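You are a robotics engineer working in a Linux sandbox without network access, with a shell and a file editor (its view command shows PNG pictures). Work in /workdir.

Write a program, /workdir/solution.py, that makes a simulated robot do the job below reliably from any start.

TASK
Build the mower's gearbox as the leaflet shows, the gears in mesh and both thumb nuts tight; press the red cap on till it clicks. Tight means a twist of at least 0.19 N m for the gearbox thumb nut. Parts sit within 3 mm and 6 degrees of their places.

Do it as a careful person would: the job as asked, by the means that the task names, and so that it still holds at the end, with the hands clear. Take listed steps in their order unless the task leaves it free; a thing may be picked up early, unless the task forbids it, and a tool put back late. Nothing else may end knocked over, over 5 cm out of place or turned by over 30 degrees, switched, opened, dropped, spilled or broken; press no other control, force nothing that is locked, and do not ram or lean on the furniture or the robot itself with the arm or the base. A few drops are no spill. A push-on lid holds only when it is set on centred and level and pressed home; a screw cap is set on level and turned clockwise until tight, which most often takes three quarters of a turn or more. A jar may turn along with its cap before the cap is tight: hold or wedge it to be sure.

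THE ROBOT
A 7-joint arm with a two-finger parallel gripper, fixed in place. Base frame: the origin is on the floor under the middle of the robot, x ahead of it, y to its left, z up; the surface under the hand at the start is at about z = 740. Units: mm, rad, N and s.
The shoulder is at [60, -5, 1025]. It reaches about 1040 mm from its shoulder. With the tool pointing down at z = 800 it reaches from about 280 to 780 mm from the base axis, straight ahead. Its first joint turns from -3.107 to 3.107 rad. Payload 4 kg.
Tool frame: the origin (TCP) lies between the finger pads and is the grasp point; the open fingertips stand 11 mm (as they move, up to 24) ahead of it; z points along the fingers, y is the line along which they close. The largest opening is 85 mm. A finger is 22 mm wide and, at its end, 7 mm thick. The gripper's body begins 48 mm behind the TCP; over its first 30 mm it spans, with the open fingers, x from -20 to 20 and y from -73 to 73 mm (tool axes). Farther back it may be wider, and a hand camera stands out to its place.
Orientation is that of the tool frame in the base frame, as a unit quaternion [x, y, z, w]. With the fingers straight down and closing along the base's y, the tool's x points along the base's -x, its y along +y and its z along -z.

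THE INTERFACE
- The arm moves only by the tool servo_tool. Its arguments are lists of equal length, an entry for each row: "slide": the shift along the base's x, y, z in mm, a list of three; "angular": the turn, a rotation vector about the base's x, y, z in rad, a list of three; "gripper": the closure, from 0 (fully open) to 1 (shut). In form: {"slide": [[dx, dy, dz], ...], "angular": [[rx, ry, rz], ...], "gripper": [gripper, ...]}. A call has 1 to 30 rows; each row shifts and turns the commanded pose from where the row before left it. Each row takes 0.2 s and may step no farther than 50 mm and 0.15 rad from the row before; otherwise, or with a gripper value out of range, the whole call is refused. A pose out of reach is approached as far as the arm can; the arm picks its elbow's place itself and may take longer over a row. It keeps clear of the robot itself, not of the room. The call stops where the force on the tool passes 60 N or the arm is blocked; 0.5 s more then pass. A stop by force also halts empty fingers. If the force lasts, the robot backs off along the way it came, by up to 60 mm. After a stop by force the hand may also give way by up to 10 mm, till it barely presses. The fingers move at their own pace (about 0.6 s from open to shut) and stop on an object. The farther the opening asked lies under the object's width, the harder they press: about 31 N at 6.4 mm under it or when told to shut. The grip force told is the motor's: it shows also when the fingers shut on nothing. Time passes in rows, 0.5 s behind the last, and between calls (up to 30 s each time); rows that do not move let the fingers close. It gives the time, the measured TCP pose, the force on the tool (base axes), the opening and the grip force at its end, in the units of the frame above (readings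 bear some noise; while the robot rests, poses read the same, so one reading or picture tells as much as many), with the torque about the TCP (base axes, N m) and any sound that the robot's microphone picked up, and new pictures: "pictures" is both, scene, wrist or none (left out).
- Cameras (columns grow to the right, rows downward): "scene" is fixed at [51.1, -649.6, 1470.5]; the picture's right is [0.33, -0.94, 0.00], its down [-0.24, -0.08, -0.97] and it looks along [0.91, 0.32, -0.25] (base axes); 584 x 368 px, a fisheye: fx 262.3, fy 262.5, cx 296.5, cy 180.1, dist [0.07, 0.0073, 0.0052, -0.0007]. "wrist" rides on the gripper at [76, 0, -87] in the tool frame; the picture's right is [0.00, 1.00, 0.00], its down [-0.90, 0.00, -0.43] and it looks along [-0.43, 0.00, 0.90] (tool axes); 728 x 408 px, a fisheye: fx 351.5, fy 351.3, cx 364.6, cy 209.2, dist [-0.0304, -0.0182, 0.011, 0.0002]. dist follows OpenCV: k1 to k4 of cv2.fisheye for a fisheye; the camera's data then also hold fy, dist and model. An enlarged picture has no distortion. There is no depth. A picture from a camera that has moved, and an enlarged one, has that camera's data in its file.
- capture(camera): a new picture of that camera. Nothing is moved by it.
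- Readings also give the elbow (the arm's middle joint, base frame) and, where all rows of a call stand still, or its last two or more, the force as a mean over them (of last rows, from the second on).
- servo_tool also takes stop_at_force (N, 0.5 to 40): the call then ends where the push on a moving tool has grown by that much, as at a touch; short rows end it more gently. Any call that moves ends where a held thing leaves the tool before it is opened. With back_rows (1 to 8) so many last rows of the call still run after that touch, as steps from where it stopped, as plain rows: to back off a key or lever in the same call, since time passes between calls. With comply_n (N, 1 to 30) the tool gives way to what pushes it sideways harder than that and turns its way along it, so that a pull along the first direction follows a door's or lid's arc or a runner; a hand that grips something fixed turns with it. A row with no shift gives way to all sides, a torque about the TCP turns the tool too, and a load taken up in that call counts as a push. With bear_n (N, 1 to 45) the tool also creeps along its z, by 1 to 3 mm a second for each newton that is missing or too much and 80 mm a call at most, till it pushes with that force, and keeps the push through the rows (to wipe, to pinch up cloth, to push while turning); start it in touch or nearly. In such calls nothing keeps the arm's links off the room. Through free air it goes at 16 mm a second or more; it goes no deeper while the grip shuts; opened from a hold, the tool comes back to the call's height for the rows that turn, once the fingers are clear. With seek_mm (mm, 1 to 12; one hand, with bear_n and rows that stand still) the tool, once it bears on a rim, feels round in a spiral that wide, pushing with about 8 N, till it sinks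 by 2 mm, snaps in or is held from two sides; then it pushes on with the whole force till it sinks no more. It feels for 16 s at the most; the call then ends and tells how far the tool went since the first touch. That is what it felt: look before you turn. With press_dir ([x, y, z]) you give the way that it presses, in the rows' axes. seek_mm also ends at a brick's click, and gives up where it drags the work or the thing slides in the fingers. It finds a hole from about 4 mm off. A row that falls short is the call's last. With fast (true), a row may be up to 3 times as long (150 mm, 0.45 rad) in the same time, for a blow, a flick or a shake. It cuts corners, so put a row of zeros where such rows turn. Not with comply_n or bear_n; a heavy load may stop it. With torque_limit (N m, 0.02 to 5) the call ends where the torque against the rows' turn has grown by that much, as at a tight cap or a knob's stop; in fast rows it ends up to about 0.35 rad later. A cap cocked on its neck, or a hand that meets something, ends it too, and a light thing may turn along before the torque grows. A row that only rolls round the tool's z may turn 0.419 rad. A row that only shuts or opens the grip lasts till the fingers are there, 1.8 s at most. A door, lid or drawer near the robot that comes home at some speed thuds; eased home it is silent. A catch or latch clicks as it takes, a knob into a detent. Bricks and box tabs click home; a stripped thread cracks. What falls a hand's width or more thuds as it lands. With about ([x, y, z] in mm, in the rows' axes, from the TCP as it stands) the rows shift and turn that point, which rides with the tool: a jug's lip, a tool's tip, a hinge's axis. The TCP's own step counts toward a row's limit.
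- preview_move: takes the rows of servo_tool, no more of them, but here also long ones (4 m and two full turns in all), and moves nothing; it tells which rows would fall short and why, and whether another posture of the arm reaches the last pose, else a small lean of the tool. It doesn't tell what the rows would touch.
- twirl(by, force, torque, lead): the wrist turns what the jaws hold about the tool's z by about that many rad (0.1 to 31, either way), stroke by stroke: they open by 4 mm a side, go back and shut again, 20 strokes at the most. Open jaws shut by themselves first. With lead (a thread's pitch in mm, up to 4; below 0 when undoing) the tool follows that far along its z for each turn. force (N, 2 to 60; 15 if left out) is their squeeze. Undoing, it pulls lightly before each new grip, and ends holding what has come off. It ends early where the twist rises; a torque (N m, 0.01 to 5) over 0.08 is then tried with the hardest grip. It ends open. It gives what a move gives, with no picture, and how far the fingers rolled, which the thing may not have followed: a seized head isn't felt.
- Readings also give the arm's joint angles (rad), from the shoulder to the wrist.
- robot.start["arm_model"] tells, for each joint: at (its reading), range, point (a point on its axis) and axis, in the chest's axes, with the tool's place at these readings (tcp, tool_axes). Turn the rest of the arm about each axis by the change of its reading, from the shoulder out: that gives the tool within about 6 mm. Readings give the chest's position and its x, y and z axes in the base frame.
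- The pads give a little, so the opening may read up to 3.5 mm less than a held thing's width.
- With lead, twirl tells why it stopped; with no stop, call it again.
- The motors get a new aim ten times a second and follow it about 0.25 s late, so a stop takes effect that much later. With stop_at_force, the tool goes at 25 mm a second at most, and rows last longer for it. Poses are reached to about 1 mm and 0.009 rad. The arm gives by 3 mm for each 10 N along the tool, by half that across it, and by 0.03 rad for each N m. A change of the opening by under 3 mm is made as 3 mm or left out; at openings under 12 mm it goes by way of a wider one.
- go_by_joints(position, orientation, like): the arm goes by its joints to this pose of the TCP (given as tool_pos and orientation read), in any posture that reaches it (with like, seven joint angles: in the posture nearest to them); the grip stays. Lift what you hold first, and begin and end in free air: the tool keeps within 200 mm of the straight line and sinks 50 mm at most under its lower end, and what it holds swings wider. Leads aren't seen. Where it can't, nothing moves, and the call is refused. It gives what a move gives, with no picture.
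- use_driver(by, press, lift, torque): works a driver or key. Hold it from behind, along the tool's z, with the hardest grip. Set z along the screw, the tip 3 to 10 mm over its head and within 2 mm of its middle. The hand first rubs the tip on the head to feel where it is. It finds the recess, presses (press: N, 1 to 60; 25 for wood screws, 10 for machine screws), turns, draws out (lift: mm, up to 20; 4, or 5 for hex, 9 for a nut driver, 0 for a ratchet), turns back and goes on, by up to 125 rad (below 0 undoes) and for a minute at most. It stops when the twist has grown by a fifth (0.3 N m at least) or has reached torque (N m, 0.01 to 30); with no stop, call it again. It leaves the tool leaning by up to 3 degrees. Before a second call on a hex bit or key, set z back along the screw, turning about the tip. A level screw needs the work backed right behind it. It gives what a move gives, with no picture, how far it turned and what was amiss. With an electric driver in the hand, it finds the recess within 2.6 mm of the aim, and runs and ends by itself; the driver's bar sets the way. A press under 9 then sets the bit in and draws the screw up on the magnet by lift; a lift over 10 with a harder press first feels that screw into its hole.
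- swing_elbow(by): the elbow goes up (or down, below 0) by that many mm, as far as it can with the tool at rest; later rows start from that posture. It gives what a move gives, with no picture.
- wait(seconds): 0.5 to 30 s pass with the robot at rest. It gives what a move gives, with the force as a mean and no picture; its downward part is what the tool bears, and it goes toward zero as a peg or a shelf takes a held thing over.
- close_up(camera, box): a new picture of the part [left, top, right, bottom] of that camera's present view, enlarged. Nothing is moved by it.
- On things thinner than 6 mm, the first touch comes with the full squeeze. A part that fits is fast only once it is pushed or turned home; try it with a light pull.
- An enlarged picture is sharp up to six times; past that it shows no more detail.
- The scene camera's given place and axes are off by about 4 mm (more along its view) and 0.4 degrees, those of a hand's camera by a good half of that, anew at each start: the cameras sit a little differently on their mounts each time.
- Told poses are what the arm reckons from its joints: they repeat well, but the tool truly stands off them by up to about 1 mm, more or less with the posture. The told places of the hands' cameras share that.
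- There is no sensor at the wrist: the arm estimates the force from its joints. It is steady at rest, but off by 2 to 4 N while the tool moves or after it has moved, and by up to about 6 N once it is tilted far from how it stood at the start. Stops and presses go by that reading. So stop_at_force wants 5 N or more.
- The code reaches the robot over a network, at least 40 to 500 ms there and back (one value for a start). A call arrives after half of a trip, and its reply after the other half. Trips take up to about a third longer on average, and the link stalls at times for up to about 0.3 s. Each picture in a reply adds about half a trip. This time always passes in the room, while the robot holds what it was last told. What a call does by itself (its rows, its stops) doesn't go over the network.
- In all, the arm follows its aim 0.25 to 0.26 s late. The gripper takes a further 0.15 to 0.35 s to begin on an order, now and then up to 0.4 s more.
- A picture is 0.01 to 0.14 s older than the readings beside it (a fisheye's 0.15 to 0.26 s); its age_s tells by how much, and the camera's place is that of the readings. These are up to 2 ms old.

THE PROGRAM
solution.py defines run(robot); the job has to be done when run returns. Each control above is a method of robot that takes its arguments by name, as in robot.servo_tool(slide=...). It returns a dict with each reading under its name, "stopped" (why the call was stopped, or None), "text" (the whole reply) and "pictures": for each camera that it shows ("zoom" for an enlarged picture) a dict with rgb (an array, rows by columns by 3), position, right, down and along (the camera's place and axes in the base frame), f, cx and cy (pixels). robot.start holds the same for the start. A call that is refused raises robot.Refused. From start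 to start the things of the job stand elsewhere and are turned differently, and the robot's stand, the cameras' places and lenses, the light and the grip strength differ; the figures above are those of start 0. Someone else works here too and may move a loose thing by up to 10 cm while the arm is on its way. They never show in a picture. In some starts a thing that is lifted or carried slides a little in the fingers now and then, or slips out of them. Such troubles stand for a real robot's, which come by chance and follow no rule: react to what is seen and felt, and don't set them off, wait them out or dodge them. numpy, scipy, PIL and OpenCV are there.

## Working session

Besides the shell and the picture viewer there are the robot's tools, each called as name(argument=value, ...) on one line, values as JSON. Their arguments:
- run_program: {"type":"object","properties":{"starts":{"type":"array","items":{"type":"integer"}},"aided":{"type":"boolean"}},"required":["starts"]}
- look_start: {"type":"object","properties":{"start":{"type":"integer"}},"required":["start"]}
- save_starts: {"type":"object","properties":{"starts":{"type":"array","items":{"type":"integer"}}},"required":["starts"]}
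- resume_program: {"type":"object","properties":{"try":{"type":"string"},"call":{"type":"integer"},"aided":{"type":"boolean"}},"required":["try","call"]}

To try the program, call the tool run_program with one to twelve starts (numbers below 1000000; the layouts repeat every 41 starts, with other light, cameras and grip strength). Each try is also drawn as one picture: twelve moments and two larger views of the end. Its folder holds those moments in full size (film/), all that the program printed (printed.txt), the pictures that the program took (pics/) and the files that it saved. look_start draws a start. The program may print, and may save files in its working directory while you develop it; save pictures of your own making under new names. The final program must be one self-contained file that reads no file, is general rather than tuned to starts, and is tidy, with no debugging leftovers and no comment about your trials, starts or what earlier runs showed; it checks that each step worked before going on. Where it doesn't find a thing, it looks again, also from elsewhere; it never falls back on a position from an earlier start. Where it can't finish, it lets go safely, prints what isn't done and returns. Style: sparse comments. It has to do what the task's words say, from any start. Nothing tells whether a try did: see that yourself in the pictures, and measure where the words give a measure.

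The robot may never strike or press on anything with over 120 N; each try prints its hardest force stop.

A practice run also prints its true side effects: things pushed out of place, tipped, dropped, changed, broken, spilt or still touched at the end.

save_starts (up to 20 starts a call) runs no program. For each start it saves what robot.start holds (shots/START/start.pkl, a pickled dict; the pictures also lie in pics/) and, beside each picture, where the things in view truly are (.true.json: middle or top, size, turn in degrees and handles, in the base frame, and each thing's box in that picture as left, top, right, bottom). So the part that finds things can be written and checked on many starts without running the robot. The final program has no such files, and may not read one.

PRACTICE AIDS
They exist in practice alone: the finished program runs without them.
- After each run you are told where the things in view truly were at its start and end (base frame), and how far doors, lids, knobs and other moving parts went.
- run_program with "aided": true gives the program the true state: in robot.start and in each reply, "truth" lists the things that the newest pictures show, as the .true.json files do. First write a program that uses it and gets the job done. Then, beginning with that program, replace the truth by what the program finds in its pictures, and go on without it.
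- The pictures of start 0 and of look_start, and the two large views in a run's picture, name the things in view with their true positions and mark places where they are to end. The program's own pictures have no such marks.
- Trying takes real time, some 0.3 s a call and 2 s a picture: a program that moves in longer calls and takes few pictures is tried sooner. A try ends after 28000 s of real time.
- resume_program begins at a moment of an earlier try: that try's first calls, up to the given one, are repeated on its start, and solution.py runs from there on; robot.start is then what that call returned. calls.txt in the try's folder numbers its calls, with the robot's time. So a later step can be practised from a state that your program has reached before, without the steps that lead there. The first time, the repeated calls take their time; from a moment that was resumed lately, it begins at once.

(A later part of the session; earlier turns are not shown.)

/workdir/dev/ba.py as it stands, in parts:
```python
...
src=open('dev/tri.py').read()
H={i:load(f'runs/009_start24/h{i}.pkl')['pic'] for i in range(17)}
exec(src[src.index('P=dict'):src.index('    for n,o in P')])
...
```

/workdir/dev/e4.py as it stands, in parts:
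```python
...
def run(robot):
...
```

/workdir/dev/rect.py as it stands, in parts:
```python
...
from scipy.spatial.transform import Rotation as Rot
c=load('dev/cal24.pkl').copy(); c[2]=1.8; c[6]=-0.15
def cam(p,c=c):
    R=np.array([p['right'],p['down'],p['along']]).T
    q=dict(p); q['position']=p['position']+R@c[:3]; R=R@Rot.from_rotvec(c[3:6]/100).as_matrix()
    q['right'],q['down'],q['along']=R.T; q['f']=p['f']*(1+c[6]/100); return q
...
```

View /workdir/dev/a.png

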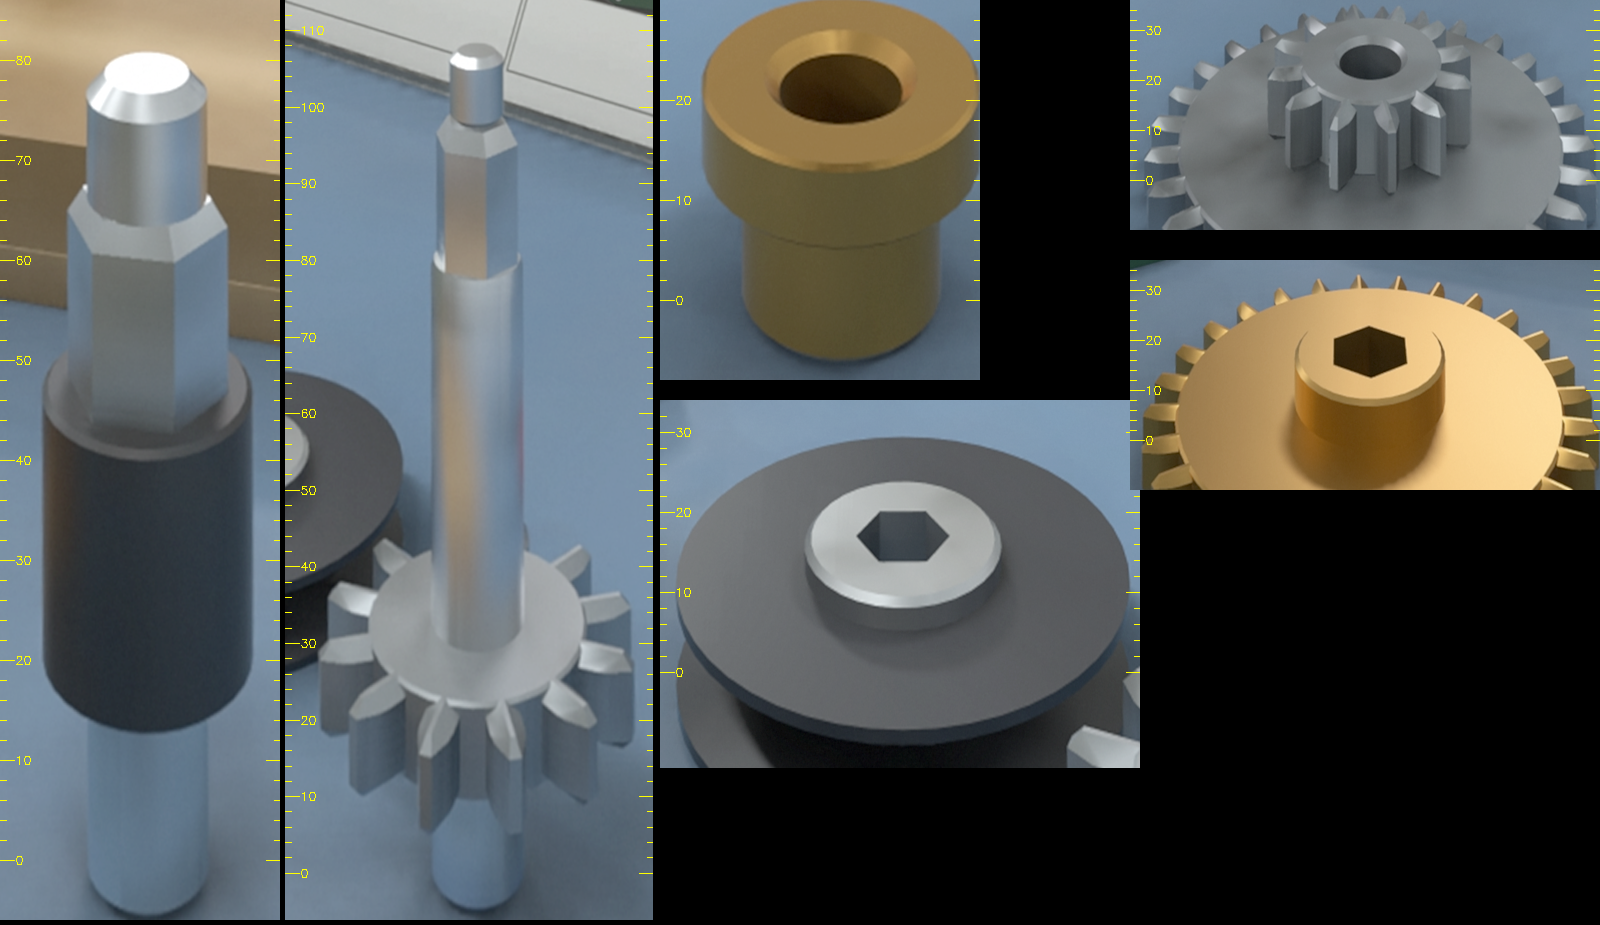

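```bash
cd /workdir; mkdir -p dev/src; cat > dev/src/10_geom.py <<'E'
"""Builds the mower gearbox as its leaflet shows, guided by the hand camera."""
from functools import cached_property

import cv2
import numpy as np
from scipy.spatial.transform import Rotation

PI = np.pi
EX, EY, UP = np.eye(3)
BENCH_Z, PLATE_Z, FLOOR_Z, RIM_Z = 740.0, 748.0, 768.0, 824.0


class Failed(Exception):
    """A step did not work."""


# ---------------------------------------------------------------- geometry

def vec(*values):
    return np.array(values, float)


def unit(v):
    return v / (np.linalg.norm(v, axis=-1, keepdims=True) + 1e-12)


def wrap(angle, period=2 * PI):
    return (angle + period / 2) % period - period / 2


def turn(rotvec):
    return cv2.Rodrigues(np.asarray(rotvec, float))[0]


def rotvec_of(R):
    return Rotation.from_matrix(R).as_rotvec()


def heading(v):
    return np.arctan2(v[1], v[0])


def polar(radius, angle, z=0.0):
    return np.stack(np.broadcast_arrays(radius * np.cos(angle), radius * np.sin(angle), z), -1)


def grid(*axes):
    return np.stack(np.meshgrid(*axes, indexing="ij"), -1).reshape(-1, len(axes)).astype(float)


def span(half, step):
    n = int(round(half / step))
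    return np.arange(-n, n + 1) * step


class Pose:
    def __init__(self, p=(0, 0, 0), R=None):
        self.p = np.array(p, float)
        self.R = np.eye(3) if R is None else R

    @staticmethod
    def flat(x, y, z, yaw=0.0):
        return Pose((x, y, z), turn(UP * yaw))

    def __call__(self, points):
        return np.asarray(points, float) @ self.R.T + self.p

    def __matmul__(self, other):
        return Pose(self(other.p), self.R @ other.R)

    @property
    def inv(self):
        return Pose(-self.R.T @ self.p, self.R.T)

    @property
    def axis(self):
        return self.R[:, 2]

    @property
    def yaw(self):
        return heading(self.R[:, 0])

    def moved(self, shift):
        return Pose(self.p + shift, self.R)

    def turned(self, rotvec, about):
        R = turn(rotvec)
        return Pose(about + R @ (self.p - about), R @ self.R)


def ring(centre, radius, step):
    angle = np.linspace(0, 2 * PI, int(np.clip(2 * PI * radius / step, 10, 96)), endpoint=False)
    return polar(radius, angle) + centre, polar(1.0, angle + PI / 2)


def polyline(corners, step):
    points, tangents = [], []
    for a, b in zip(corners[:-1], corners[1:]):
        n = max(1, int(np.linalg.norm(b - a) / step))
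        points.append(a + (b - a) * ((np.arange(n) + 0.5) / n)[:, None])
        tangents.append(np.tile(unit(b - a), (n, 1)))
    return np.vstack(points), np.vstack(tangents)


def join(pieces):
    return tuple(np.concatenate(column) for column in zip(*pieces))


def rounded_box(x0, x1, y0, y1, radius, z, facets=6):
    corners = [polar(radius, (k + np.linspace(0, 1, facets + 1)) * PI / 2, z) + vec(x, y, 0)
               for k, (x, y) in enumerate([(x1 - radius, y1 - radius), (x0 + radius, y1 - radius),
                                           (x0 + radius, y0 + radius), (x1 - radius, y0 + radius)])]
    return np.vstack(corners + [corners[0][:1]])


def box_corners(x0, x1, y0, y1, z0, z1):
    return grid((x0, x1), (y0, y1), (z0, z1))

E
cat > dev/src/20_shape.py <<'E'

# ---------------------------------------------------------------- part models

class Shape:
    """A turned part. The outline runs out along the bottom, up and back in along the top;
    each corner is (radius, height, colour of the next face[, "hex"])."""

    def __init__(self, outline, teeth=()):
        self.rz = np.array([c[:2] for c in outline], float)
        self.colours = [c[2] for c in outline]
        self.hexagonal = [len(c) > 3 for c in outline]
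        self.teeth = teeth
        self.height = self.rz[:, 1].max()
        self.radius = max([self.rz[:, 0].max()] + [t[2] for t in teeth])
        self.size = np.hypot(self.height, 2 * self.radius)
        self.centre = vec(0, 0, self.height / 2)
        self.run = np.roll(self.rz, -1, 0) - self.rz
        self.normal = unit(self.run[:, ::-1] * (1, -1))
        section = np.zeros((int(self.height * 10) + 3, int(self.radius * 10) + 3), np.uint8)
        cv2.fillPoly(section, [np.round((self.rz * 10 + (0, 1)) * 8).astype(np.int32)], 1, shift=3)
        self.section = section.astype(bool)

    def hides(self, points, eye):
        steps = 0.25 + self.size * np.linspace(0, 1, 48) ** 2
        q = points[:, None] + unit(eye - points)[:, None] * steps[:, None]
        rows = np.clip(np.round(q[..., 2] * 10 + 1).astype(int), 0, self.section.shape[0] - 1)
        cols = np.minimum(np.round(np.hypot(q[..., 0], q[..., 1]) * 10).astype(int), self.section.shape[1] - 1)
        return self.section[rows, cols].any(1)

    def edges(self, eye, step):
        """Points and tangents of the round edges and silhouettes that show from the eye."""
        pieces = []
        for i, (r, z) in enumerate(self.rz):
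            if r == 0:
                continue
            if not self.hexagonal[i]:
                P, T = ring(UP * z, r, step)
                out = unit(self.normal[i] + self.normal[i - 1])
                pieces.append((P, T, np.cross(T, UP) * out[0] + UP * out[1]))
            (dr, dz), (nr, nz) = self.run[i], self.normal[i]
            if dz > 2 and not (self.hexagonal[i] and self.hexagonal[(i + 1) % len(self.rz)]):
                cosine = (r * nr - nz * (eye[2] - z)) / (nr * np.hypot(*eye[:2]) + 1e-9)
                for side in (-1, 1) if abs(cosine) < 0.95 else ():
                    a = heading(eye) + side * np.arccos(cosine)
                    P, T = polyline(np.array([polar(r, a, z), polar(r + dr, a, z + dz)]), step)
                    pieces.append((P, T, np.tile(polar(nr, a, nz), (len(P), 1))))
        P, T, out = join(pieces)
        show = ~self.hides(P + 0.2 * out, eye)
        return P[show], T[show]

    def tooth_band(self, eye, step):
        """Radial strokes over the tooth rings, which match at any phase."""
        pieces = [(np.zeros((0, 3)),) * 2]
        for _, root, tip, z0, z1 in self.teeth:
            P, T = ring(UP * (z1 - 1 if eye[2] > z1 else z0 + 1), (root + tip) / 2, step)
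            show = ~self.hides(P, eye)
            pieces.append((P[show], np.cross(T, UP)[show]))
        return join(pieces)

    def skin(self, eye, step):
        """Surface points that show from the eye, with their colours."""
        pieces = []
        for (r, z), (dr, dz), (nr, nz), colour in zip(self.rz, self.run, self.normal, self.colours):
            length = np.hypot(dr, dz)
            if colour is None or length < 2:
                continue
            n = max(1, int(length / step))
            for t in (np.arange(n) + 0.5) / n:
                P, T = ring(UP * (z + t * dz), r + t * dr, step)
                out = np.cross(T, UP) * nr + UP * nz
                facing = np.sum(out * unit(eye - P), 1) > 0.3
                pieces.append((P[facing] + 0.15 * out[facing], np.full(facing.sum(), COLOURS.index(colour))))
        P, colour = join(pieces)
        show = ~self.hides(P, eye)
        return P[show], colour[show]

    def tooth_edges(self, which):
        count, root, tip, _, z = self.teeth[which]
        flank = np.array([(root + 0.8, 1.9, z - 2.5), (tip - 3.2, 1.7, z - 2.5), (tip - 0.2, 0.6, z - 2.5)])
        ridge = np.array([(root + 0.5, 0, z), (tip - 1.2, 0, z)])
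        P, T = join([polyline(line, 1.0) for line in (flank, flank * (1, -1, 1), ridge)])
        spins = [turn(UP * 2 * PI * k / count) for k in range(count)]
        return join([(P @ R.T, T @ R.T) for R in spins])

    def hex_edges(self):
        rings = [(r, z) for (r, z), flag in zip(self.rz, self.hexagonal) if flag]
        r, z = max(rings, key=lambda c: (round(c[0], 1), c[1]))
        return polyline(polar(r / np.cos(PI / 6), np.arange(7) * PI / 3, z), 0.5)

    @cached_property
    def hull(self):
        """(radius, height) corners of the envelope, teeth included."""
        return np.vstack([self.rz] + [[(t[2], t[3]), (t[2], t[4])] for t in self.teeth])

    def width_at(self, z0, z1):
        rows = self.section[max(int(z0 * 10) + 1, 1):int(z1 * 10) + 2]
        radius = np.flatnonzero(rows.any(0)).max(initial=0) / 10
        return 2 * max([radius] + [t[2] for t in self.teeth if t[3] < z1 and t[4] > z0])

    def lowest(self, tilt):
        """Height of the lowest point over the origin, with the axis so far from upright."""
        return np.min(self.hull[:, 1] * np.cos(tilt) - self.hull[:, 0] * np.sin(tilt))

    def resting(self, x, y, z, tilt=0.0, yaw=0.0):
        R = turn(UP * yaw) @ turn(EY * tilt)
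        foot = R @ self.centre * (1, 1, 0)
        return Pose(vec(x, y, z - self.lowest(tilt)) - foot, R)


COLOURS = ("brass", "orange", "red", "cream", "black", "steel", "green", "wood")


def sleeve(colour, height):
    return Shape([(7.7, 0, colour), (10.3, 0, colour), (10.75, 0.45, colour), (10.75, height - 0.45, colour),
                  (10.3, height, colour), (7.7, height, colour), (6.3, height - 1.4, None), (6.3, 1.4, colour)])


def pin(colour, radius, height, bevel):
    return Shape([(0, 0, colour), (radius - bevel, 0, colour), (radius, bevel, colour),
                  (radius, height - bevel, colour), (radius - bevel, height, colour), (0, height, None)])


SHAPES = {
    "bushing": Shape([(7.7, 0, "brass"), (8.8, 0, "brass"), (10, 1.2, "brass"), (10, 14, "brass"), (14, 14, "brass"),
                      (14, 21.5, "brass"), (13.5, 22, "brass"), (7.8, 22, "brass"), (6.3, 20.5, None),
                      (6.3, 1.4, "brass")]),
    "dowel pin": pin("black", 4, 28, 1.2),
    "plain shaft": pin("steel", 6, 80, 1.7),
    "output shaft": Shape([(0, 0, "steel"), (4.3, 0, "steel"), (6, 1.7, "steel"), (6, 21, "black"),
                           (10.5, 21, "black"), (10.5, 48.5, "black"), (7, 48.5, "steel", "hex"),
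                           (7, 66, "steel", "hex"), (6, 69, "steel", "hex"), (6, 69.1, "steel"), (6, 78.3, "steel"),
                           (4.3, 80, "steel"), (0, 80, None)]),
    "input shaft": Shape([(0, 0, "steel"), (4.3, 0, "steel"), (6, 1.7, "steel"), (6, 21, "steel"),
                          (14.25, 21, None), (14.25, 33, "steel"), (6, 33, "steel"), (6, 82, "steel"),
                          (4.75, 82, "steel", "hex"), (4.75, 97.5, "steel", "hex"), (3.5, 100, "steel", "hex"),
                          (3.5, 100.1, "steel"), (3.5, 107, "steel"), (2.5, 108, "steel"), (0, 108, None)],
                         teeth=[(12, 14.25, 20.7, 21, 33)]),
    "short spacer": sleeve("cream", 9),
    "long spacer": sleeve("orange", 22),
    "double gear": Shape([(7.7, 0, "steel"), (38.25, 0, None), (38.25, 10, "steel"), (14.25, 10, None),
                          (14.25, 24, "steel"), (7.7, 24, "steel"), (6.3, 22.6, None), (6.3, 1.4, "steel")],
                         teeth=[(28, 38.25, 44.7, 0, 10), (12, 14.25, 20.7, 10, 24)]),
    "bronze gear": Shape([(7.3, 0, "brass", "hex"), (38.25, 0, None), (38.25, 10, "brass"), (15, 10, "brass"),
                          (15, 18.4, "brass"), (14.4, 19, "brass"), (7.3, 19, None, "hex")],
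                         teeth=[(28, 38.25, 44.7, 0, 10)]),
    "thumb nut": Shape([(5.6, 0, "brass"), (8.5, 0, "brass"), (9, 0.5, "brass"), (9, 20, "black"),
                        (12.7, 20, "black"), (12.7, 31, "black"), (11.7, 32, "black"), (0, 32, None), (0, 18, None),
                        (4.2, 18, None), (4.2, 1.4, "brass")]),
    "pulley": Shape([(5, 0, "black", "hex"), (28, 0, None), (28, 1.5, "black"), (20, 7, "black"), (28, 12.5, None),
                     (28, 14, "black"), (12, 14, "steel"), (12, 17.3, "steel"), (11.3, 18, "steel"),
                     (5, 18, None, "hex")]),
    "red cap": Shape([(3.6, 0, "red"), (9, 0, "red"), (9, 11, "red"), (8, 12, "red"), (0, 12, None), (0, 8, None),
                      (3.6, 8, None)]),
}

E
cat > dev/src/30_view.py <<'E'

# ---------------------------------------------------------------- pictures

def sample(image, uv):
    uv = uv.astype(np.float32)
    return cv2.remap(image, uv[..., 0], uv[..., 1], cv2.INTER_LINEAR, borderMode=cv2.BORDER_REPLICATE)


def ramp(x, low, high):
    return np.clip((x - low) / (high - low), 0, 1)


class Camera:
    """What is learnt of the hand camera: how it sits on its mount, and its colour cast."""

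    def __init__(self):
        self.error = np.zeros(6)
        self.gains = np.ones(3, np.float32)

    @property
    def correction(self):
        return Pose(self.error[:3], turn(self.error[3:]))


class View:
    def __init__(self, picture, camera, tool=None, opening=85.0):
        self.rgb = picture["rgb"]
        self.camera, self.tool, self.opening = camera, tool, opening
        u, _, vt = np.linalg.svd(np.array([picture[k] for k in ("right", "down", "along")], float).T)
        self.told = Pose(picture["position"], u @ vt)
        self.f = picture["f"]
        self.middle = vec(picture["cx"], picture["cy"])
        self.rows, self.cols = self.rgb.shape[:2]
        self.fields = {}

    @property
    def pose(self):
        return self.told @ self.camera.correction

    @property
    def eye(self):
        return self.pose.p

    def project(self, points):
        pose = self.pose
        q = (points - pose.p) @ pose.R
        return q[..., :2] / np.maximum(q[..., 2:], 1.0) * self.f + self.middle

    def on_plane(self, uv, z):
        pose = self.pose
        q = (np.asarray(uv, float) - self.middle) / self.f
        rays = np.concatenate([q, np.ones_like(q[..., :1])], -1) @ pose.R.T
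        return pose.p + rays * ((z - pose.p[2]) / np.minimum(rays[..., 2:], -1e-3))

    def scale(self, point):
        """Pixels to a millimetre at this point."""
        return self.f / max((point - self.eye) @ self.pose.axis, 1.0)

    def inside(self, uv, margin=2):
        return ((uv >= margin) & (uv < (self.cols - 1 - margin, self.rows - 1 - margin))).all(-1)

    def pixels(self, uv):
        cols = np.clip(np.round(uv[..., 0]).astype(int), 0, self.cols - 1)
        return np.clip(np.round(uv[..., 1]).astype(int), 0, self.rows - 1) * self.cols + cols

    def trace(self, P, T):
        """Picture positions and unit normals of edge points."""
        uv = self.project(P)
        along = unit(self.project(P + 0.05 * T) - uv)
        return uv, along[..., ::-1] * (1, -1)

    @cached_property
    def tone(self):
        return np.log(self.rgb.astype(np.float32) + 14)

    def field(self, blur):
        """Edge direction as a doubled-angle vector, of unit length where the edge is clear."""
        blur = 2 ** (round(2 * np.log2(max(blur, 1))) / 2)
        if blur not in self.fields:
            smooth = cv2.GaussianBlur(self.tone, (0, 0), blur)
            gx, gy = (cv2.Sobel(smooth, cv2.CV_32F, *d, scale=blur / 8) for d in ((1, 0), (0, 1)))
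            xx, yy, xy = (gx * gx).sum(2), (gy * gy).sum(2), (gx * gy).sum(2)
            self.fields[blur] = (np.dstack([xx - yy, 2 * xy]) / (xx + yy + 0.05 ** 2)[..., None]).reshape(-1, 2)
        return self.fields[blur]

    def agreement(self, P, T, blur):
        """How well the picture's edges run along these edge points, from -1 to 1 for each."""
        uv, n = self.trace(P, T)
        doubled = self.field(blur)[self.pixels(uv)]
        value = doubled[..., 0] * (n[..., 0] ** 2 - n[..., 1] ** 2) + doubled[..., 1] * 2 * n[..., 0] * n[..., 1]
        return value * self.inside(uv)

    def snap(self, uv, normal, reach):
        """Distance along each normal to the edge next to it, and that edge's weight."""
        stride = max(1.0, reach / 8)
        steps = span(reach + 2 * stride, stride / 2)
        along = normal[:, ::-1] * (1, -1)
        line = uv[:, None] + normal[:, None] * steps[:, None]
        profile = sum(sample(self.tone, line + along[:, None] * side * stride) for side in (-2, -1, 0, 1, 2)) / 5
        profile = cv2.GaussianBlur(profile, (9, 1), 1.5)
        slope = np.linalg.norm(profile[:, 2:] - profile[:, :-2], axis=2)
        before, here, after = slope[:, :-2], slope[:, 1:-1], slope[:, 2:]
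        strength = here / (here + 0.06)
        merit = strength * ((here >= before) & (here > after)) * np.exp(-0.5 * (steps[2:-2] / (0.7 * reach)) ** 2)
        best = np.arange(len(uv)), merit.argmax(1)
        fine = 0.5 * (before - after)[best] / np.minimum((before - 2 * here + after)[best], -1e-6)
        weight = strength[best] * (merit[best] > 0) * (here[best] > 0.015) * self.inside(uv, reach)
        return steps[2:-2][best[1]] + np.clip(fine, -1, 1) * stride / 2, weight


def fit(views, edges, place, start, spread, reaches):
    """Fits parameters so that a model's edges lie on the pictures' edges.

    place(x) gives the model's pose, edges(view, pose) its visible points and tangents;
    spread is the parameters' prior deviation, reaches the search widths in pixels."""
    start, spread = np.array(start, float), np.array(spread, float)
    x = start.copy()
    support = 0.0
    for reach in reaches:
        pose, matches = place(x), []
        for view in views:
            P, T = edges(view, pose)
            if len(P):
                uv, normal = view.trace(pose(P), T @ pose.R.T)
                offset, weight = view.snap(uv, normal, reach)
                matches.append((view, P, normal, np.sum(uv * normal, 1) + offset, weight))
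        if not matches:
            break
        weight = np.concatenate([m[4] for m in matches])

        def misfit(values):
            at = place(values)
            return np.concatenate([np.sum(v.project(at(P)) * n, 1) - aim for v, P, n, aim, _ in matches])

        error = misfit(x)
        J = np.stack([misfit(x + d) - error for d in np.diag(spread * 1e-3)], 1) * 1e3
        step, width = np.zeros(len(x)), max(0.3 * reach, 0.8)
        for _ in range(5):
            w = weight / (1 + ((error + J @ step) / width) ** 2) ** 2 / (3 * width) ** 2
            step = -np.linalg.solve(J.T @ (J * w[:, None]) + np.eye(len(x)), J.T @ (w * error) + (x - start) / spread)
        x += step * spread
        support = np.mean((np.abs(error + J @ step) < 1.5 * width) * np.minimum(2 * weight, 1))
    place(x)
    return x, support

E
cat > dev/dv.py <<'E'
import glob,pickle,sys,time
for _f in sorted(glob.glob('/workdir/dev/src/*.py')): exec(compile(open(_f).read(),_f,'exec'))
np.set_printoptions(precision=2,suppress=True,linewidth=170)
def load(f): return pickle.load(open(f,'rb'))
def draw(view,P,col=(0,255,0),im=None,r=1):
    if im is None: im=np.ascontiguousarray((255*(view.rgb[:,:,::-1]/255)**0.8).astype(np.uint8))
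    for u in view.project(P):
        if np.abs(u).max()<5000: cv2.circle(im,(int(u[0]*16),int(u[1]*16)),int(r*16),col,-1,cv2.LINE_AA,4)
    return im
def montage(ims,n,sz,out='/workdir/dev/a.png'):
    ims=[cv2.resize(i,(sz,int(sz*i.shape[0]/i.shape[1])),interpolation=cv2.INTER_AREA) for i in ims]
    while len(ims)%n: ims.append(ims[0]*0)
    cv2.imwrite(out,np.vstack([np.hstack(ims[i:i+n]) for i in range(0,len(ims),n)]))
E
cat > dev/dims.py <<'E'
exec(open('/workdir/dev/dv.py').read())
from scipy.optimize import least_squares
cam=Camera(); c=load('dev/cal24.pkl'); cam.error=np.r_[c[:2],1.32,c[3:6]/100]
def circle_fit(views,base,r,z,shape,reach=(5,3,2)):
    x=np.array([r,z],float)
    for w in reach:
        M=[]
        for v,b in zip(views,base):
            a=np.linspace(0,2*PI,180,endpoint=False); P=polar(x[0],a,x[1]); T=polar(1.,a+PI/2)
            Ps,_=shape.edges(b.inv(v.eye),0.3); Ps=Ps[(abs(np.hypot(Ps[:,0],Ps[:,1])-r)<1e-3)&(abs(Ps[:,2]-z)<1e-3)]
            if len(Ps)<5: continue
            k=np.abs(wrap(a[:,None]-np.arctan2(Ps[:,1],Ps[:,0]))).min(1)<0.05
            uv,n=v.trace(b(P[k]),T[k]@b.R.T); o,wt=v.snap(uv,n,w); M.append((v,b,a[k],n,(uv*n).sum(1)+o,wt))
        if not M: return x*np.nan,0
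        f=lambda y:np.r_[np.concatenate([((v.project(b(polar(y[0],a,y[1])))*n).sum(1)-t)*wt for v,b,a,n,t,wt in M]),(y-[r,z])*1]
        s=least_squares(f,x,loss='cauchy',f_scale=0.5); x=s.x
    return x,np.mean(np.concatenate([m[5] for m in M]))
ims=[]
for n,kind,T in [('bush','bushing',[420,303]),('short','short spacer',[357,280]),('long','long spacer',[303,45]),('dgear','double gear',[396,168]),('bgear','bronze gear',[256,-406]),('out','output shaft',[273,-488]),('dowel','dowel pin',[306,-525]),('inp','input shaft',[507,-486]),('pulley','pulley',[523,-417]),('nut','thumb nut',[555,71])]:
    S=SHAPES[kind]; V=[View(load(f'runs/007_start24/{n}{k}.pkl')['pic'],cam) for k in (0,1)]
    base=[]
    for v in V:
        b0=S.resting(*T,740) if n!='nut' else max([S.resting(*T,740,np.radians(79),y) for y in np.arange(0,6.28,0.05)],key=lambda b:max(v.agreement(b(P)+d,Tt@b.R.T,6).mean() for P,Tt in [S.edges(b.inv(v.eye),2)] for d in grid(span(2,1),span(2,1),[0])))
        P,Tt=S.edges(b0.inv(v.eye),1); G=grid(span(3,.2),span(3,.2),[0])
        sc=v.agreement(b0(P)+G[:,None],Tt@b0.R.T,2).mean(1); b1=b0.moved(G[sc.argmax()])
        pl=lambda x:b1.turned(UP*x[3],b1(S.centre)).moved(x[:3])
        x,sup=fit([v],lambda v,p:S.edges(p.inv(v.eye),0.5),pl,np.zeros(4),[2,2,.3,.05],[6,4,3,2]); b=pl(x); base.append(b)
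        print(n,b(S.centre),round(sup,2),round(sc.max(),2),'px/mm',round(v.scale(b.p),1))
        im=draw(v,b(S.edges(b.inv(v.eye),1.0)[0]),r=1.3)
        if len(base)==2 or n=='nut': ims.append(im)
    out=[]
    for (r,z),h in zip(S.rz,S.hexagonal):
        if r>0 and not h:
            x,w=circle_fit(V,base,r,z,S)
            if w: out.append(f'({r},{z})->({x[0]:.2f},{x[1]:.2f}) w{w:.1f}')
    print('   ','; '.join(out))
montage(ims,4,450)
E
python3 dev/dims.py
```

```text
bush [419.32 302.49 750.96] 0.37 0.92 px/mm 13.5
bush [419.06 300.98 750.86] 0.62 0.79 px/mm 10.2
    (8.8,0.0)->(9.57,0.60) w0.8; (10.0,1.2)->(9.83,0.83) w0.7; (14.0,14.0)->(13.93,14.56) w0.7; (14.0,21.5)->(13.94,21.47) w0.8; (13.5,22.0)->(13.52,22.01) w0.7; (7.8,22.0)->(7.67,22.12) w0.7; (6.3,20.5)->(6.13,20.53) w0.8; (6.3,1.4)->(6.58,-11.78) w0.8
short [357.2  280.06 744.48] 0.28 0.75 px/mm 14.0
short [356.45 279.02 744.6 ] 0.41 0.77 px/mm 10.4
    (7.7,0.0)->(7.51,0.38) w0.8; (10.3,0.0)->(10.46,0.09) w0.8; (10.75,0.45)->(10.71,0.31) w0.7; (10.75,8.55)->(11.01,8.51) w0.8; (10.3,9.0)->(10.47,9.11) w0.6; (7.7,9.0)->(7.53,9.14) w0.6; (6.3,7.6)->(6.28,7.85) w0.8; (6.3,1.4)->(6.32,1.19) w0.8
long [302.59  44.47 751.06] 0.37 0.83 px/mm 13.6
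long [301.81  44.49 751.12] 0.44 0.83 px/mm 10.3
    (10.3,0.0)->(10.64,0.27) w0.8; (10.75,0.45)->(10.71,0.33) w0.7; (10.75,21.55)->(10.97,21.65) w0.8; (10.3,22.0)->(10.45,22.17) w0.7; (7.7,22.0)->(7.52,22.25) w0.7; (6.3,20.6)->(6.17,21.00) w0.8; (6.3,1.4)->(6.21,4.53) w0.8
dgear [396.09 167.23 751.72] 0.58 0.54 px/mm 6.2
dgear [395.58 166.97 751.97] 0.4 0.23 px/mm 6.6
    (38.25,0.0)->(38.79,0.77) w0.3; (38.25,10.0)->(38.14,9.91) w0.7; (14.25,10.0)->(14.20,10.35) w0.3; (14.25,24.0)->(14.24,23.87) w0.6; (7.7,24.0)->(7.42,24.42) w0.7; (6.3,22.6)->(6.19,23.08) w0.9; (6.3,1.4)->(6.23,-0.41) w0.8
bgear [ 254.83 -408.2   749.39] 0.5 0.64 px/mm 6.5
bgear [ 255.12 -407.28  749.41] 0.42 0.41 px/mm 6.7
    (38.25,0.0)->(38.24,0.50) w0.4; (38.25,10.0)->(37.80,9.86) w0.8; (15.0,10.0)->(14.94,9.90) w0.5; (15.0,18.4)->(14.96,18.00) w0.8; (14.4,19.0)->(14.20,18.87) w0.7
out [ 271.59 -489.27  779.89] 0.95 0.89 px/mm 6.2
out [ 271.62 -489.29  779.68] 0.63 0.64 px/mm 6.8
    (4.3,0.0)->(5.36,1.11) w0.9; (6.0,1.7)->(5.87,1.60) w0.7; (10.5,21.0)->(10.35,22.73) w0.9; (10.5,48.5)->(10.43,48.44) w0.8; (6.0,69.1)->(5.92,67.97) w0.7; (6.0,78.3)->(6.01,77.95) w0.7; (4.3,80.0)->(4.24,79.99) w0.8
dowel [ 303.44 -527.08  754.  ] 0.99 0.97 px/mm 11.1
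dowel [ 307.27 -526.    753.97] 0.78 0.84 px/mm 10.1
    (2.8,0.0)->(2.72,-0.16) w0.6; (4.0,1.2)->(4.07,1.28) w0.7; (4.0,26.8)->(3.99,26.77) w0.8; (2.8,28.0)->(2.82,28.03) w0.7
inp [ 506.31 -487.36  793.96] 0.75 0.67 px/mm 4.5
inp [ 507.37 -487.07  793.71] 0.63 0.37 px/mm 5.1
    (4.3,0.0)->(5.36,1.08) w0.9; (6.0,1.7)->(5.88,1.62) w0.7; (14.25,21.0)->(15.52,23.78) w0.4; (14.25,33.0)->(14.01,33.56) w0.8; (6.0,33.0)->(5.85,34.01) w0.6; (6.0,82.0)->(5.93,81.35) w0.7; (3.5,100.1)->(3.58,99.99) w0.7; (3.5,107.0)->(3.53,106.85) w0.8; (2.5,108.0)->(2.48,107.98) w0.6
pulley [ 522.47 -417.95  749.06] 0.57 0.88 px/mm 9.8
pulley [ 522.78 -417.67  748.87] 0.55 0.73 px/mm 10.1
    (28.0,0.0)->(28.02,0.07) w0.7; (28.0,1.5)->(28.01,1.58) w0.7; (28.0,12.5)->(28.01,12.42) w0.7; (28.0,14.0)->(27.91,13.98) w0.7; (12.0,14.0)->(12.20,14.09) w0.4; (12.0,17.3)->(12.20,16.69) w0.8; (11.3,18.0)->(11.37,17.61) w0.7
nut [555.03  70.49 751.72] 0.46 0.46 px/mm 14.1
nut [554.    70.21 751.69] 0.59 0.64 px/mm 10.9
    (5.6,0.0)->(5.35,-0.02) w0.8; (8.5,0.0)->(8.47,0.03) w0.7; (9.0,0.5)->(8.98,0.49) w0.7; (9.0,20.0)->(8.88,20.10) w0.8; (12.7,20.0)->(12.53,20.27) w0.5; (12.7,31.0)->(12.72,30.85) w0.5; (11.7,32.0)->(11.62,31.89) w0.6; (4.2,1.4)->(4.30,1.10) w0.9
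```

View /workdir/dev/a.png

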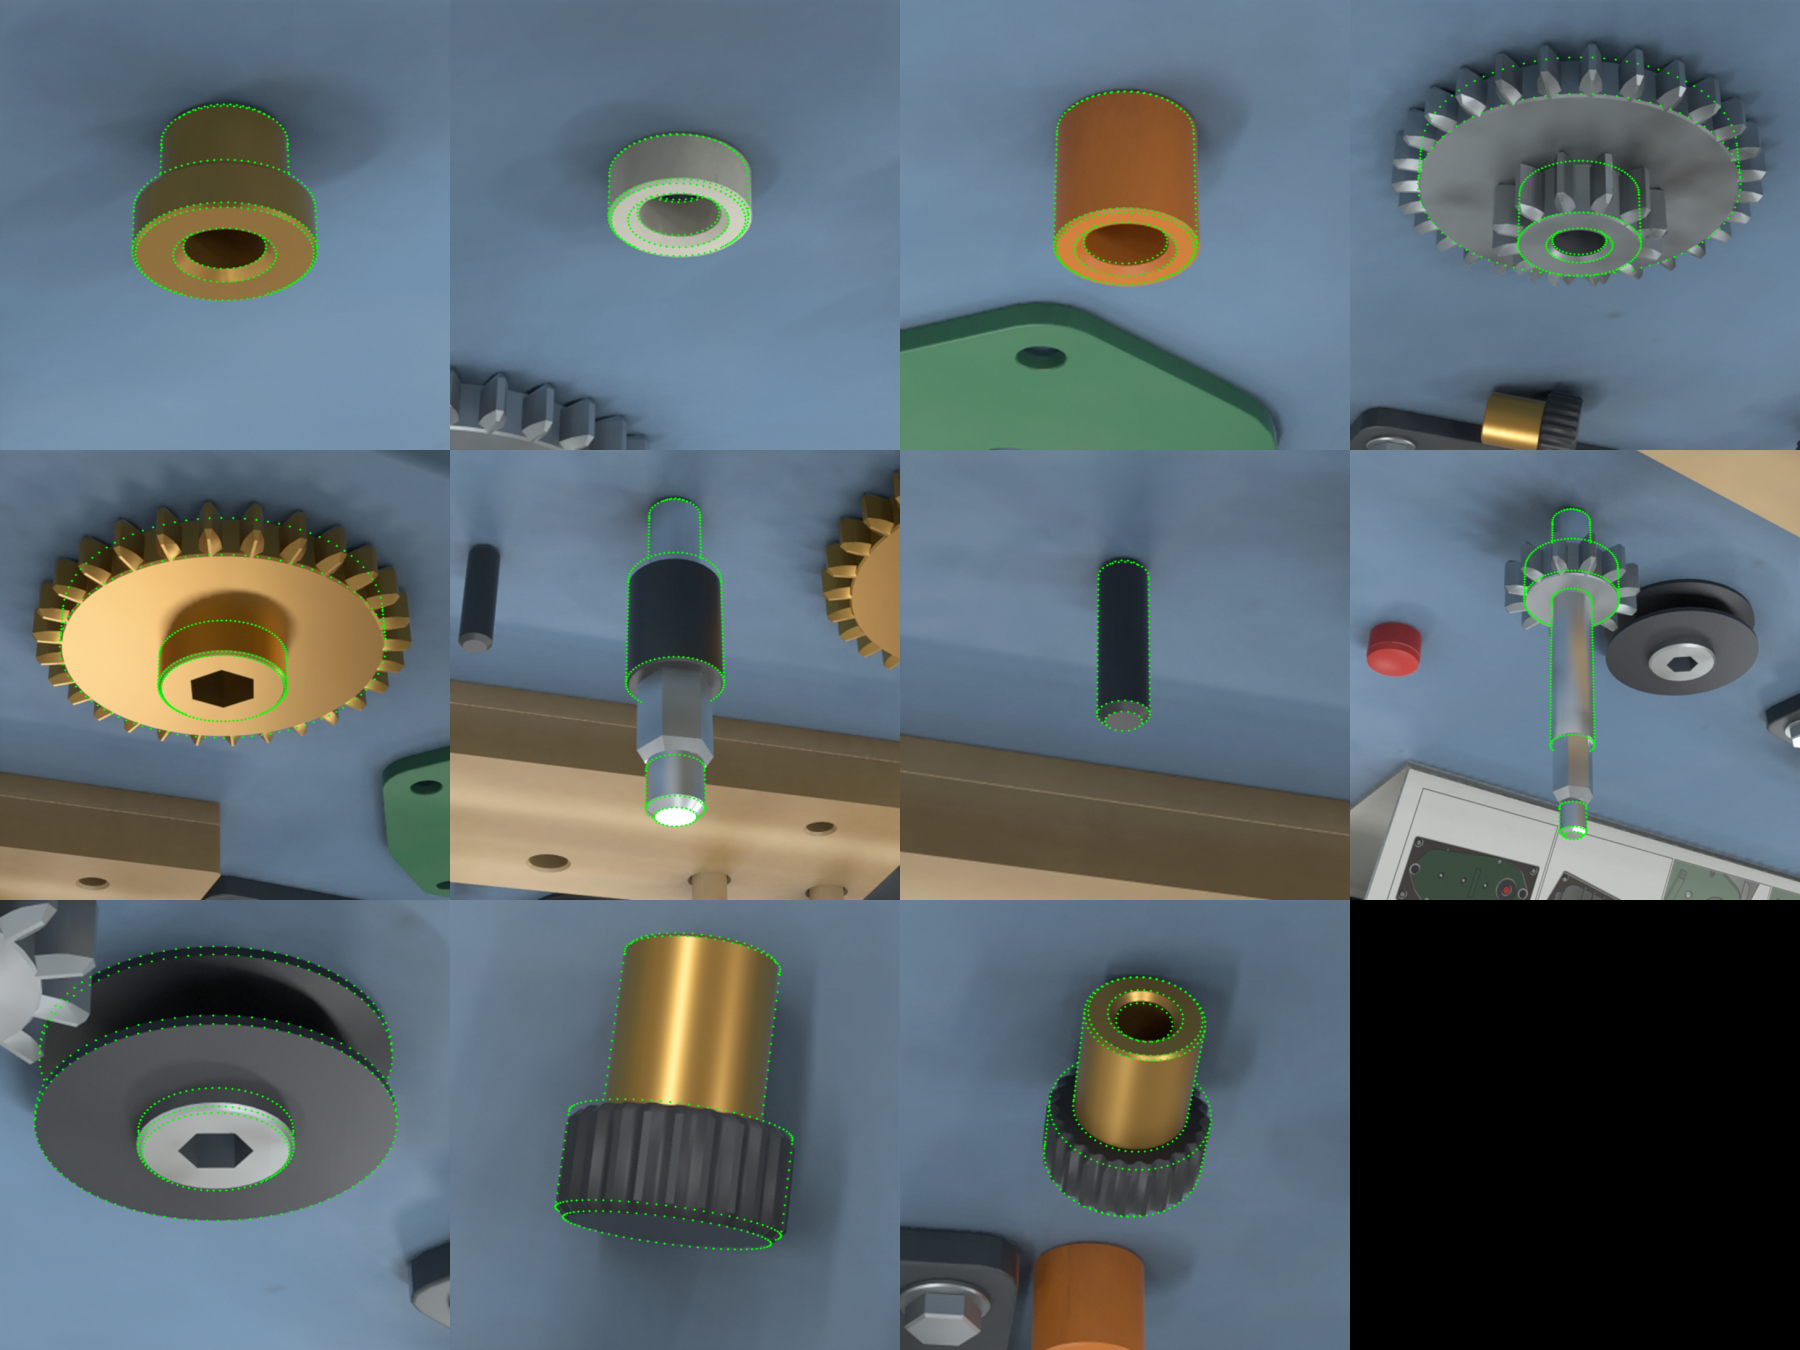

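```bash
cd /workdir; python3 - <<'E'
s=open('dev/src/20_shape.py').read()
i=s.index('def sleeve')
s=s[:i]+'''def sleeve(colour, height):
    return Shape([(7.53, 0, colour), (10.47, 0, colour), (10.95, 0.5, colour), (10.95, height - 0.5, colour),
                  (10.47, height, colour), (7.53, height, colour), (6.22, height - 1.3, None), (6.22, 1.3, colour)])


def pin(colour, radius, height, bevel):
    return Shape([(0, 0, colour), (radius - bevel, 0, colour), (radius, bevel, colour),
                  (radius, height - bevel, colour), (radius - bevel, height, colour), (0, height, None)])


SHAPES = {
    "bushing": Shape([(7.0, 0, "brass"), (9.0, 0, "brass"), (9.92, 1, "brass"), (9.92, 14, "brass"),
                      (13.94, 14, "brass"), (13.94, 21.5, "brass"), (13.5, 22, "brass"), (7.67, 22, "brass"),
                      (6.17, 20.5, None), (6.17, 0.8, "brass")]),
    "dowel pin": pin("black", 4, 28, 1.2),
    "plain shaft": pin("steel", 6, 80, 1.8),
    "output shaft": Shape([(0, 0, "steel"), (4.5, 0, "steel"), (5.95, 1.5, "steel"), (5.95, 22.3, "black"),
                           (10.43, 22.3, "black"), (10.43, 48.5, "black"), (7, 48.5, "steel", "hex"),
                           (7, 66, "steel", "hex"), (5.95, 68.5, "steel", "hex"), (5.95, 68.6, "steel"),
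                           (6, 78.1, "steel"), (4.24, 80, "steel"), (0, 80, None)]),
    "input shaft": Shape([(0, 0, "steel"), (4.5, 0, "steel"), (5.95, 1.5, "steel"), (5.95, 22, "steel"),
                          (14.05, 22, None), (14.05, 33.8, "steel"), (5.95, 33.8, "steel"), (5.95, 81.5, "steel"),
                          (4.75, 81.5, "steel", "hex"), (4.75, 97.5, "steel", "hex"), (3.53, 100, "steel", "hex"),
                          (3.53, 100.1, "steel"), (3.53, 107, "steel"), (2.5, 108, "steel"), (0, 108, None)],
                         teeth=[(12, 14.25, 20.7, 22, 33.8)]),
    "short spacer": sleeve("cream", 9),
    "long spacer": sleeve("orange", 22),
    "double gear": Shape([(7.45, 0, "steel"), (38.1, 0, None), (38.1, 10, "steel"), (14.2, 10, None),
                          (14.2, 24, "steel"), (7.45, 24, "steel"), (6.2, 22.7, None), (6.2, 1.3, "steel")],
                         teeth=[(28, 38.25, 44.7, 0, 10), (12, 14.25, 20.7, 10, 24)]),
    "bronze gear": Shape([(7.3, 0, "brass", "hex"), (37.9, 0, None), (37.9, 10, "brass"), (14.95, 10, "brass"),
                          (14.95, 18.2, "brass"), (14.2, 19, "brass"), (7.3, 19, None, "hex")],
                         teeth=[(28, 38.25, 44.7, 0, 10)]),
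    "thumb nut": Shape([(5.35, 0, "brass"), (8.47, 0, "brass"), (8.96, 0.5, "brass"), (8.96, 20, "black"),
                        (12.7, 20, "black"), (12.7, 30.9, "black"), (11.65, 32, "black"), (0, 32, None),
                        (0, 18, None), (4.27, 18, None), (4.27, 1.1, "brass")]),
    "pulley": Shape([(5, 0, "black", "hex"), (28, 0, None), (28, 1.55, "black"), (20, 7, "black"),
                     (28, 12.45, None), (27.95, 14, "black"), (12.2, 14, "steel"), (12.2, 17, "steel"),
                     (11.37, 17.8, "steel"), (5, 17.8, None, "hex")]),
    "red cap": Shape([(3.6, 0, "red"), (9, 0, "red"), (9, 11, "red"), (8, 12, "red"), (0, 12, None), (0, 8, None),
                      (3.6, 8, None)]),
}

'''
open('dev/src/20_shape.py','w').write(s)
E
cat > dev/dims2.py <<'E'
exec(open('/workdir/dev/dv.py').read())
from scipy.optimize import least_squares
cam=Camera(); c=load('dev/cal24.pkl'); cam.error=np.r_[c[:2],1.32,c[3:6]/100]
V={i:View(load(f'runs/009_start24/h{i}.pkl')['pic'],cam) for i in range(17)}
def rect(v,F,x0,x1,y0,y1,z,k):
    x,y=np.meshgrid(np.arange(x0,x1,1/k),np.arange(y1,y0,-1/k))
    im=sample((255*(v.rgb[:,:,::-1]/255)**0.8).astype(np.uint8),v.project(F(np.dstack([x,y,0*x+z]))))
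    for a in range(int(x0//10*10),int(x1),10):
        cv2.line(im,(int((a-x0)*k),0),(int((a-x0)*k),8),(0,255,255))
        if a%20==0: cv2.putText(im,str(a),(int((a-x0)*k)-10,20),0,0.35,(0,255,255))
    for a in range(int(y0//10*10),int(y1),10):
        cv2.line(im,(0,int((y1-a)*k)),(8,int((y1-a)*k)),(0,255,255))
        if a%20==0: cv2.putText(im,str(a),(10,int((y1-a)*k)+4),0,0.35,(0,255,255))
    return im
H=Pose.flat(469.7,-71.2,0,-PI/2-0.0015); C=Pose.flat(299.7,-71,0,-PI/2-0.002)
def circ(ids,F,c,r,tag,reach=(8,5,3,2)):
    x=np.r_[c,r].astype(float); a=np.linspace(0,2*PI,60,endpoint=False)
    for w in reach:
        M=[]
        for i in ids:
            v=V[i]; uv,n=v.trace(F(polar(x[3],a)+x[:3]),polar(1.,a+PI/2)@F.R.T); o,wt=v.snap(uv,n,w*v.scale(F(x[:3]))/4 if w>3 else w); M.append((v,n,(uv*n).sum(1)+o,wt))
        x=least_squares(lambda y:np.concatenate([((v.project(F(polar(y[3],a)+y[:3]))*n).sum(1)-t)*wt for v,n,t,wt in M]),x,loss='cauchy',f_scale=0.7).x
    print(tag,x)
ids=[0,1,2,3,4,5,6,8,9]
for u,r in [(0,11.8),(60,7.7),(120,7.7),(180,11.8)]: circ(ids,H,[u,0,768],r,'hole')
for c in [(40,-61),(195,61)]: circ(ids,H,[*c,824],9,'boss'); circ(ids,H,[*c,824],5.3,'mouth',(4,3,2))
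for u in (-47,247): circ(ids,H,[u,0,824],11.5,'studboss'); circ(ids,H,[u,0,839],3.2,'studtip',(3,2))
for c,r in [((-47,0),5),((0,0),6.6),((60,0),6.6),((120,0),6.6),((180,0),6.6),((247,0),5),((40,-61),4.6),((195,61),4.6)]: circ([2,10,11,12,0,1],C,[*c,745],r,'cover')
B=Pose.flat(413.05,-369.73,0,np.arctan2(-527.73+369.73,435.09-413.05))
for c,r in [((0,0),7),((43,0),7),((100,0),7),((160,0),7),((21,-48),5),((71,-48),5)]: circ([13,14],B,[*c,764],r,'block')
a=rect(V[3],H,-80,280,-80,80,824,4); b=rect(V[10],C,-80,280,-80,80,745,4); c=rect(V[13],B,-40,200,-80,40,764,3)
c=cv2.copyMakeBorder(c,0,0,0,a.shape[1]-c.shape[1],0)
cv2.imwrite('dev/a.png',np.vstack([a,b,c]))
E
python3 dev/dims2.py
```

```text
hole [  0.17   0.03 769.91  11.45]
hole [ 60.1   -0.01 769.84   7.4 ]
hole [120.23   0.06 770.1    7.41]
hole [180.15   0.09 770.35  11.43]
boss [ 40.08 -60.55 825.03   9.62]
mouth [ 40.02 -60.67 824.46   4.16]
boss [194.99  60.53 825.79   9.81]
mouth [195.    60.96 824.88   4.02]
studboss [-46.91  -0.02 825.54  11.9 ]
studtip [-46.87  -0.12 840.38   3.  ]
studboss [246.81   0.05 825.33  12.03]
studtip [247.13  -0.02 838.72   3.04]
cover [-46.6    0.47 745.31   4.53]
cover [  0.31   0.37 745.35   6.37]
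cover [ 60.12   0.49 745.25   6.49]
cover [119.96   0.29 745.34   6.49]
cover [180.13   0.19 744.09   6.52]
cover [247.05   0.16 744.46   4.7 ]
cover [ 40.18 -60.39 745.42   4.2 ]
cover [195.19  61.27 744.13   4.38]
block [  0.61   0.16 764.89   7.39]
block [ 43.55   0.16 764.8    7.4 ]
block [ 99.47   0.18 763.43   6.32]
block [159.41   0.22 763.69   6.34]
block [ 21.71 -47.91 765.7    4.51]
block [ 71.54 -47.83 766.37   4.51]
```

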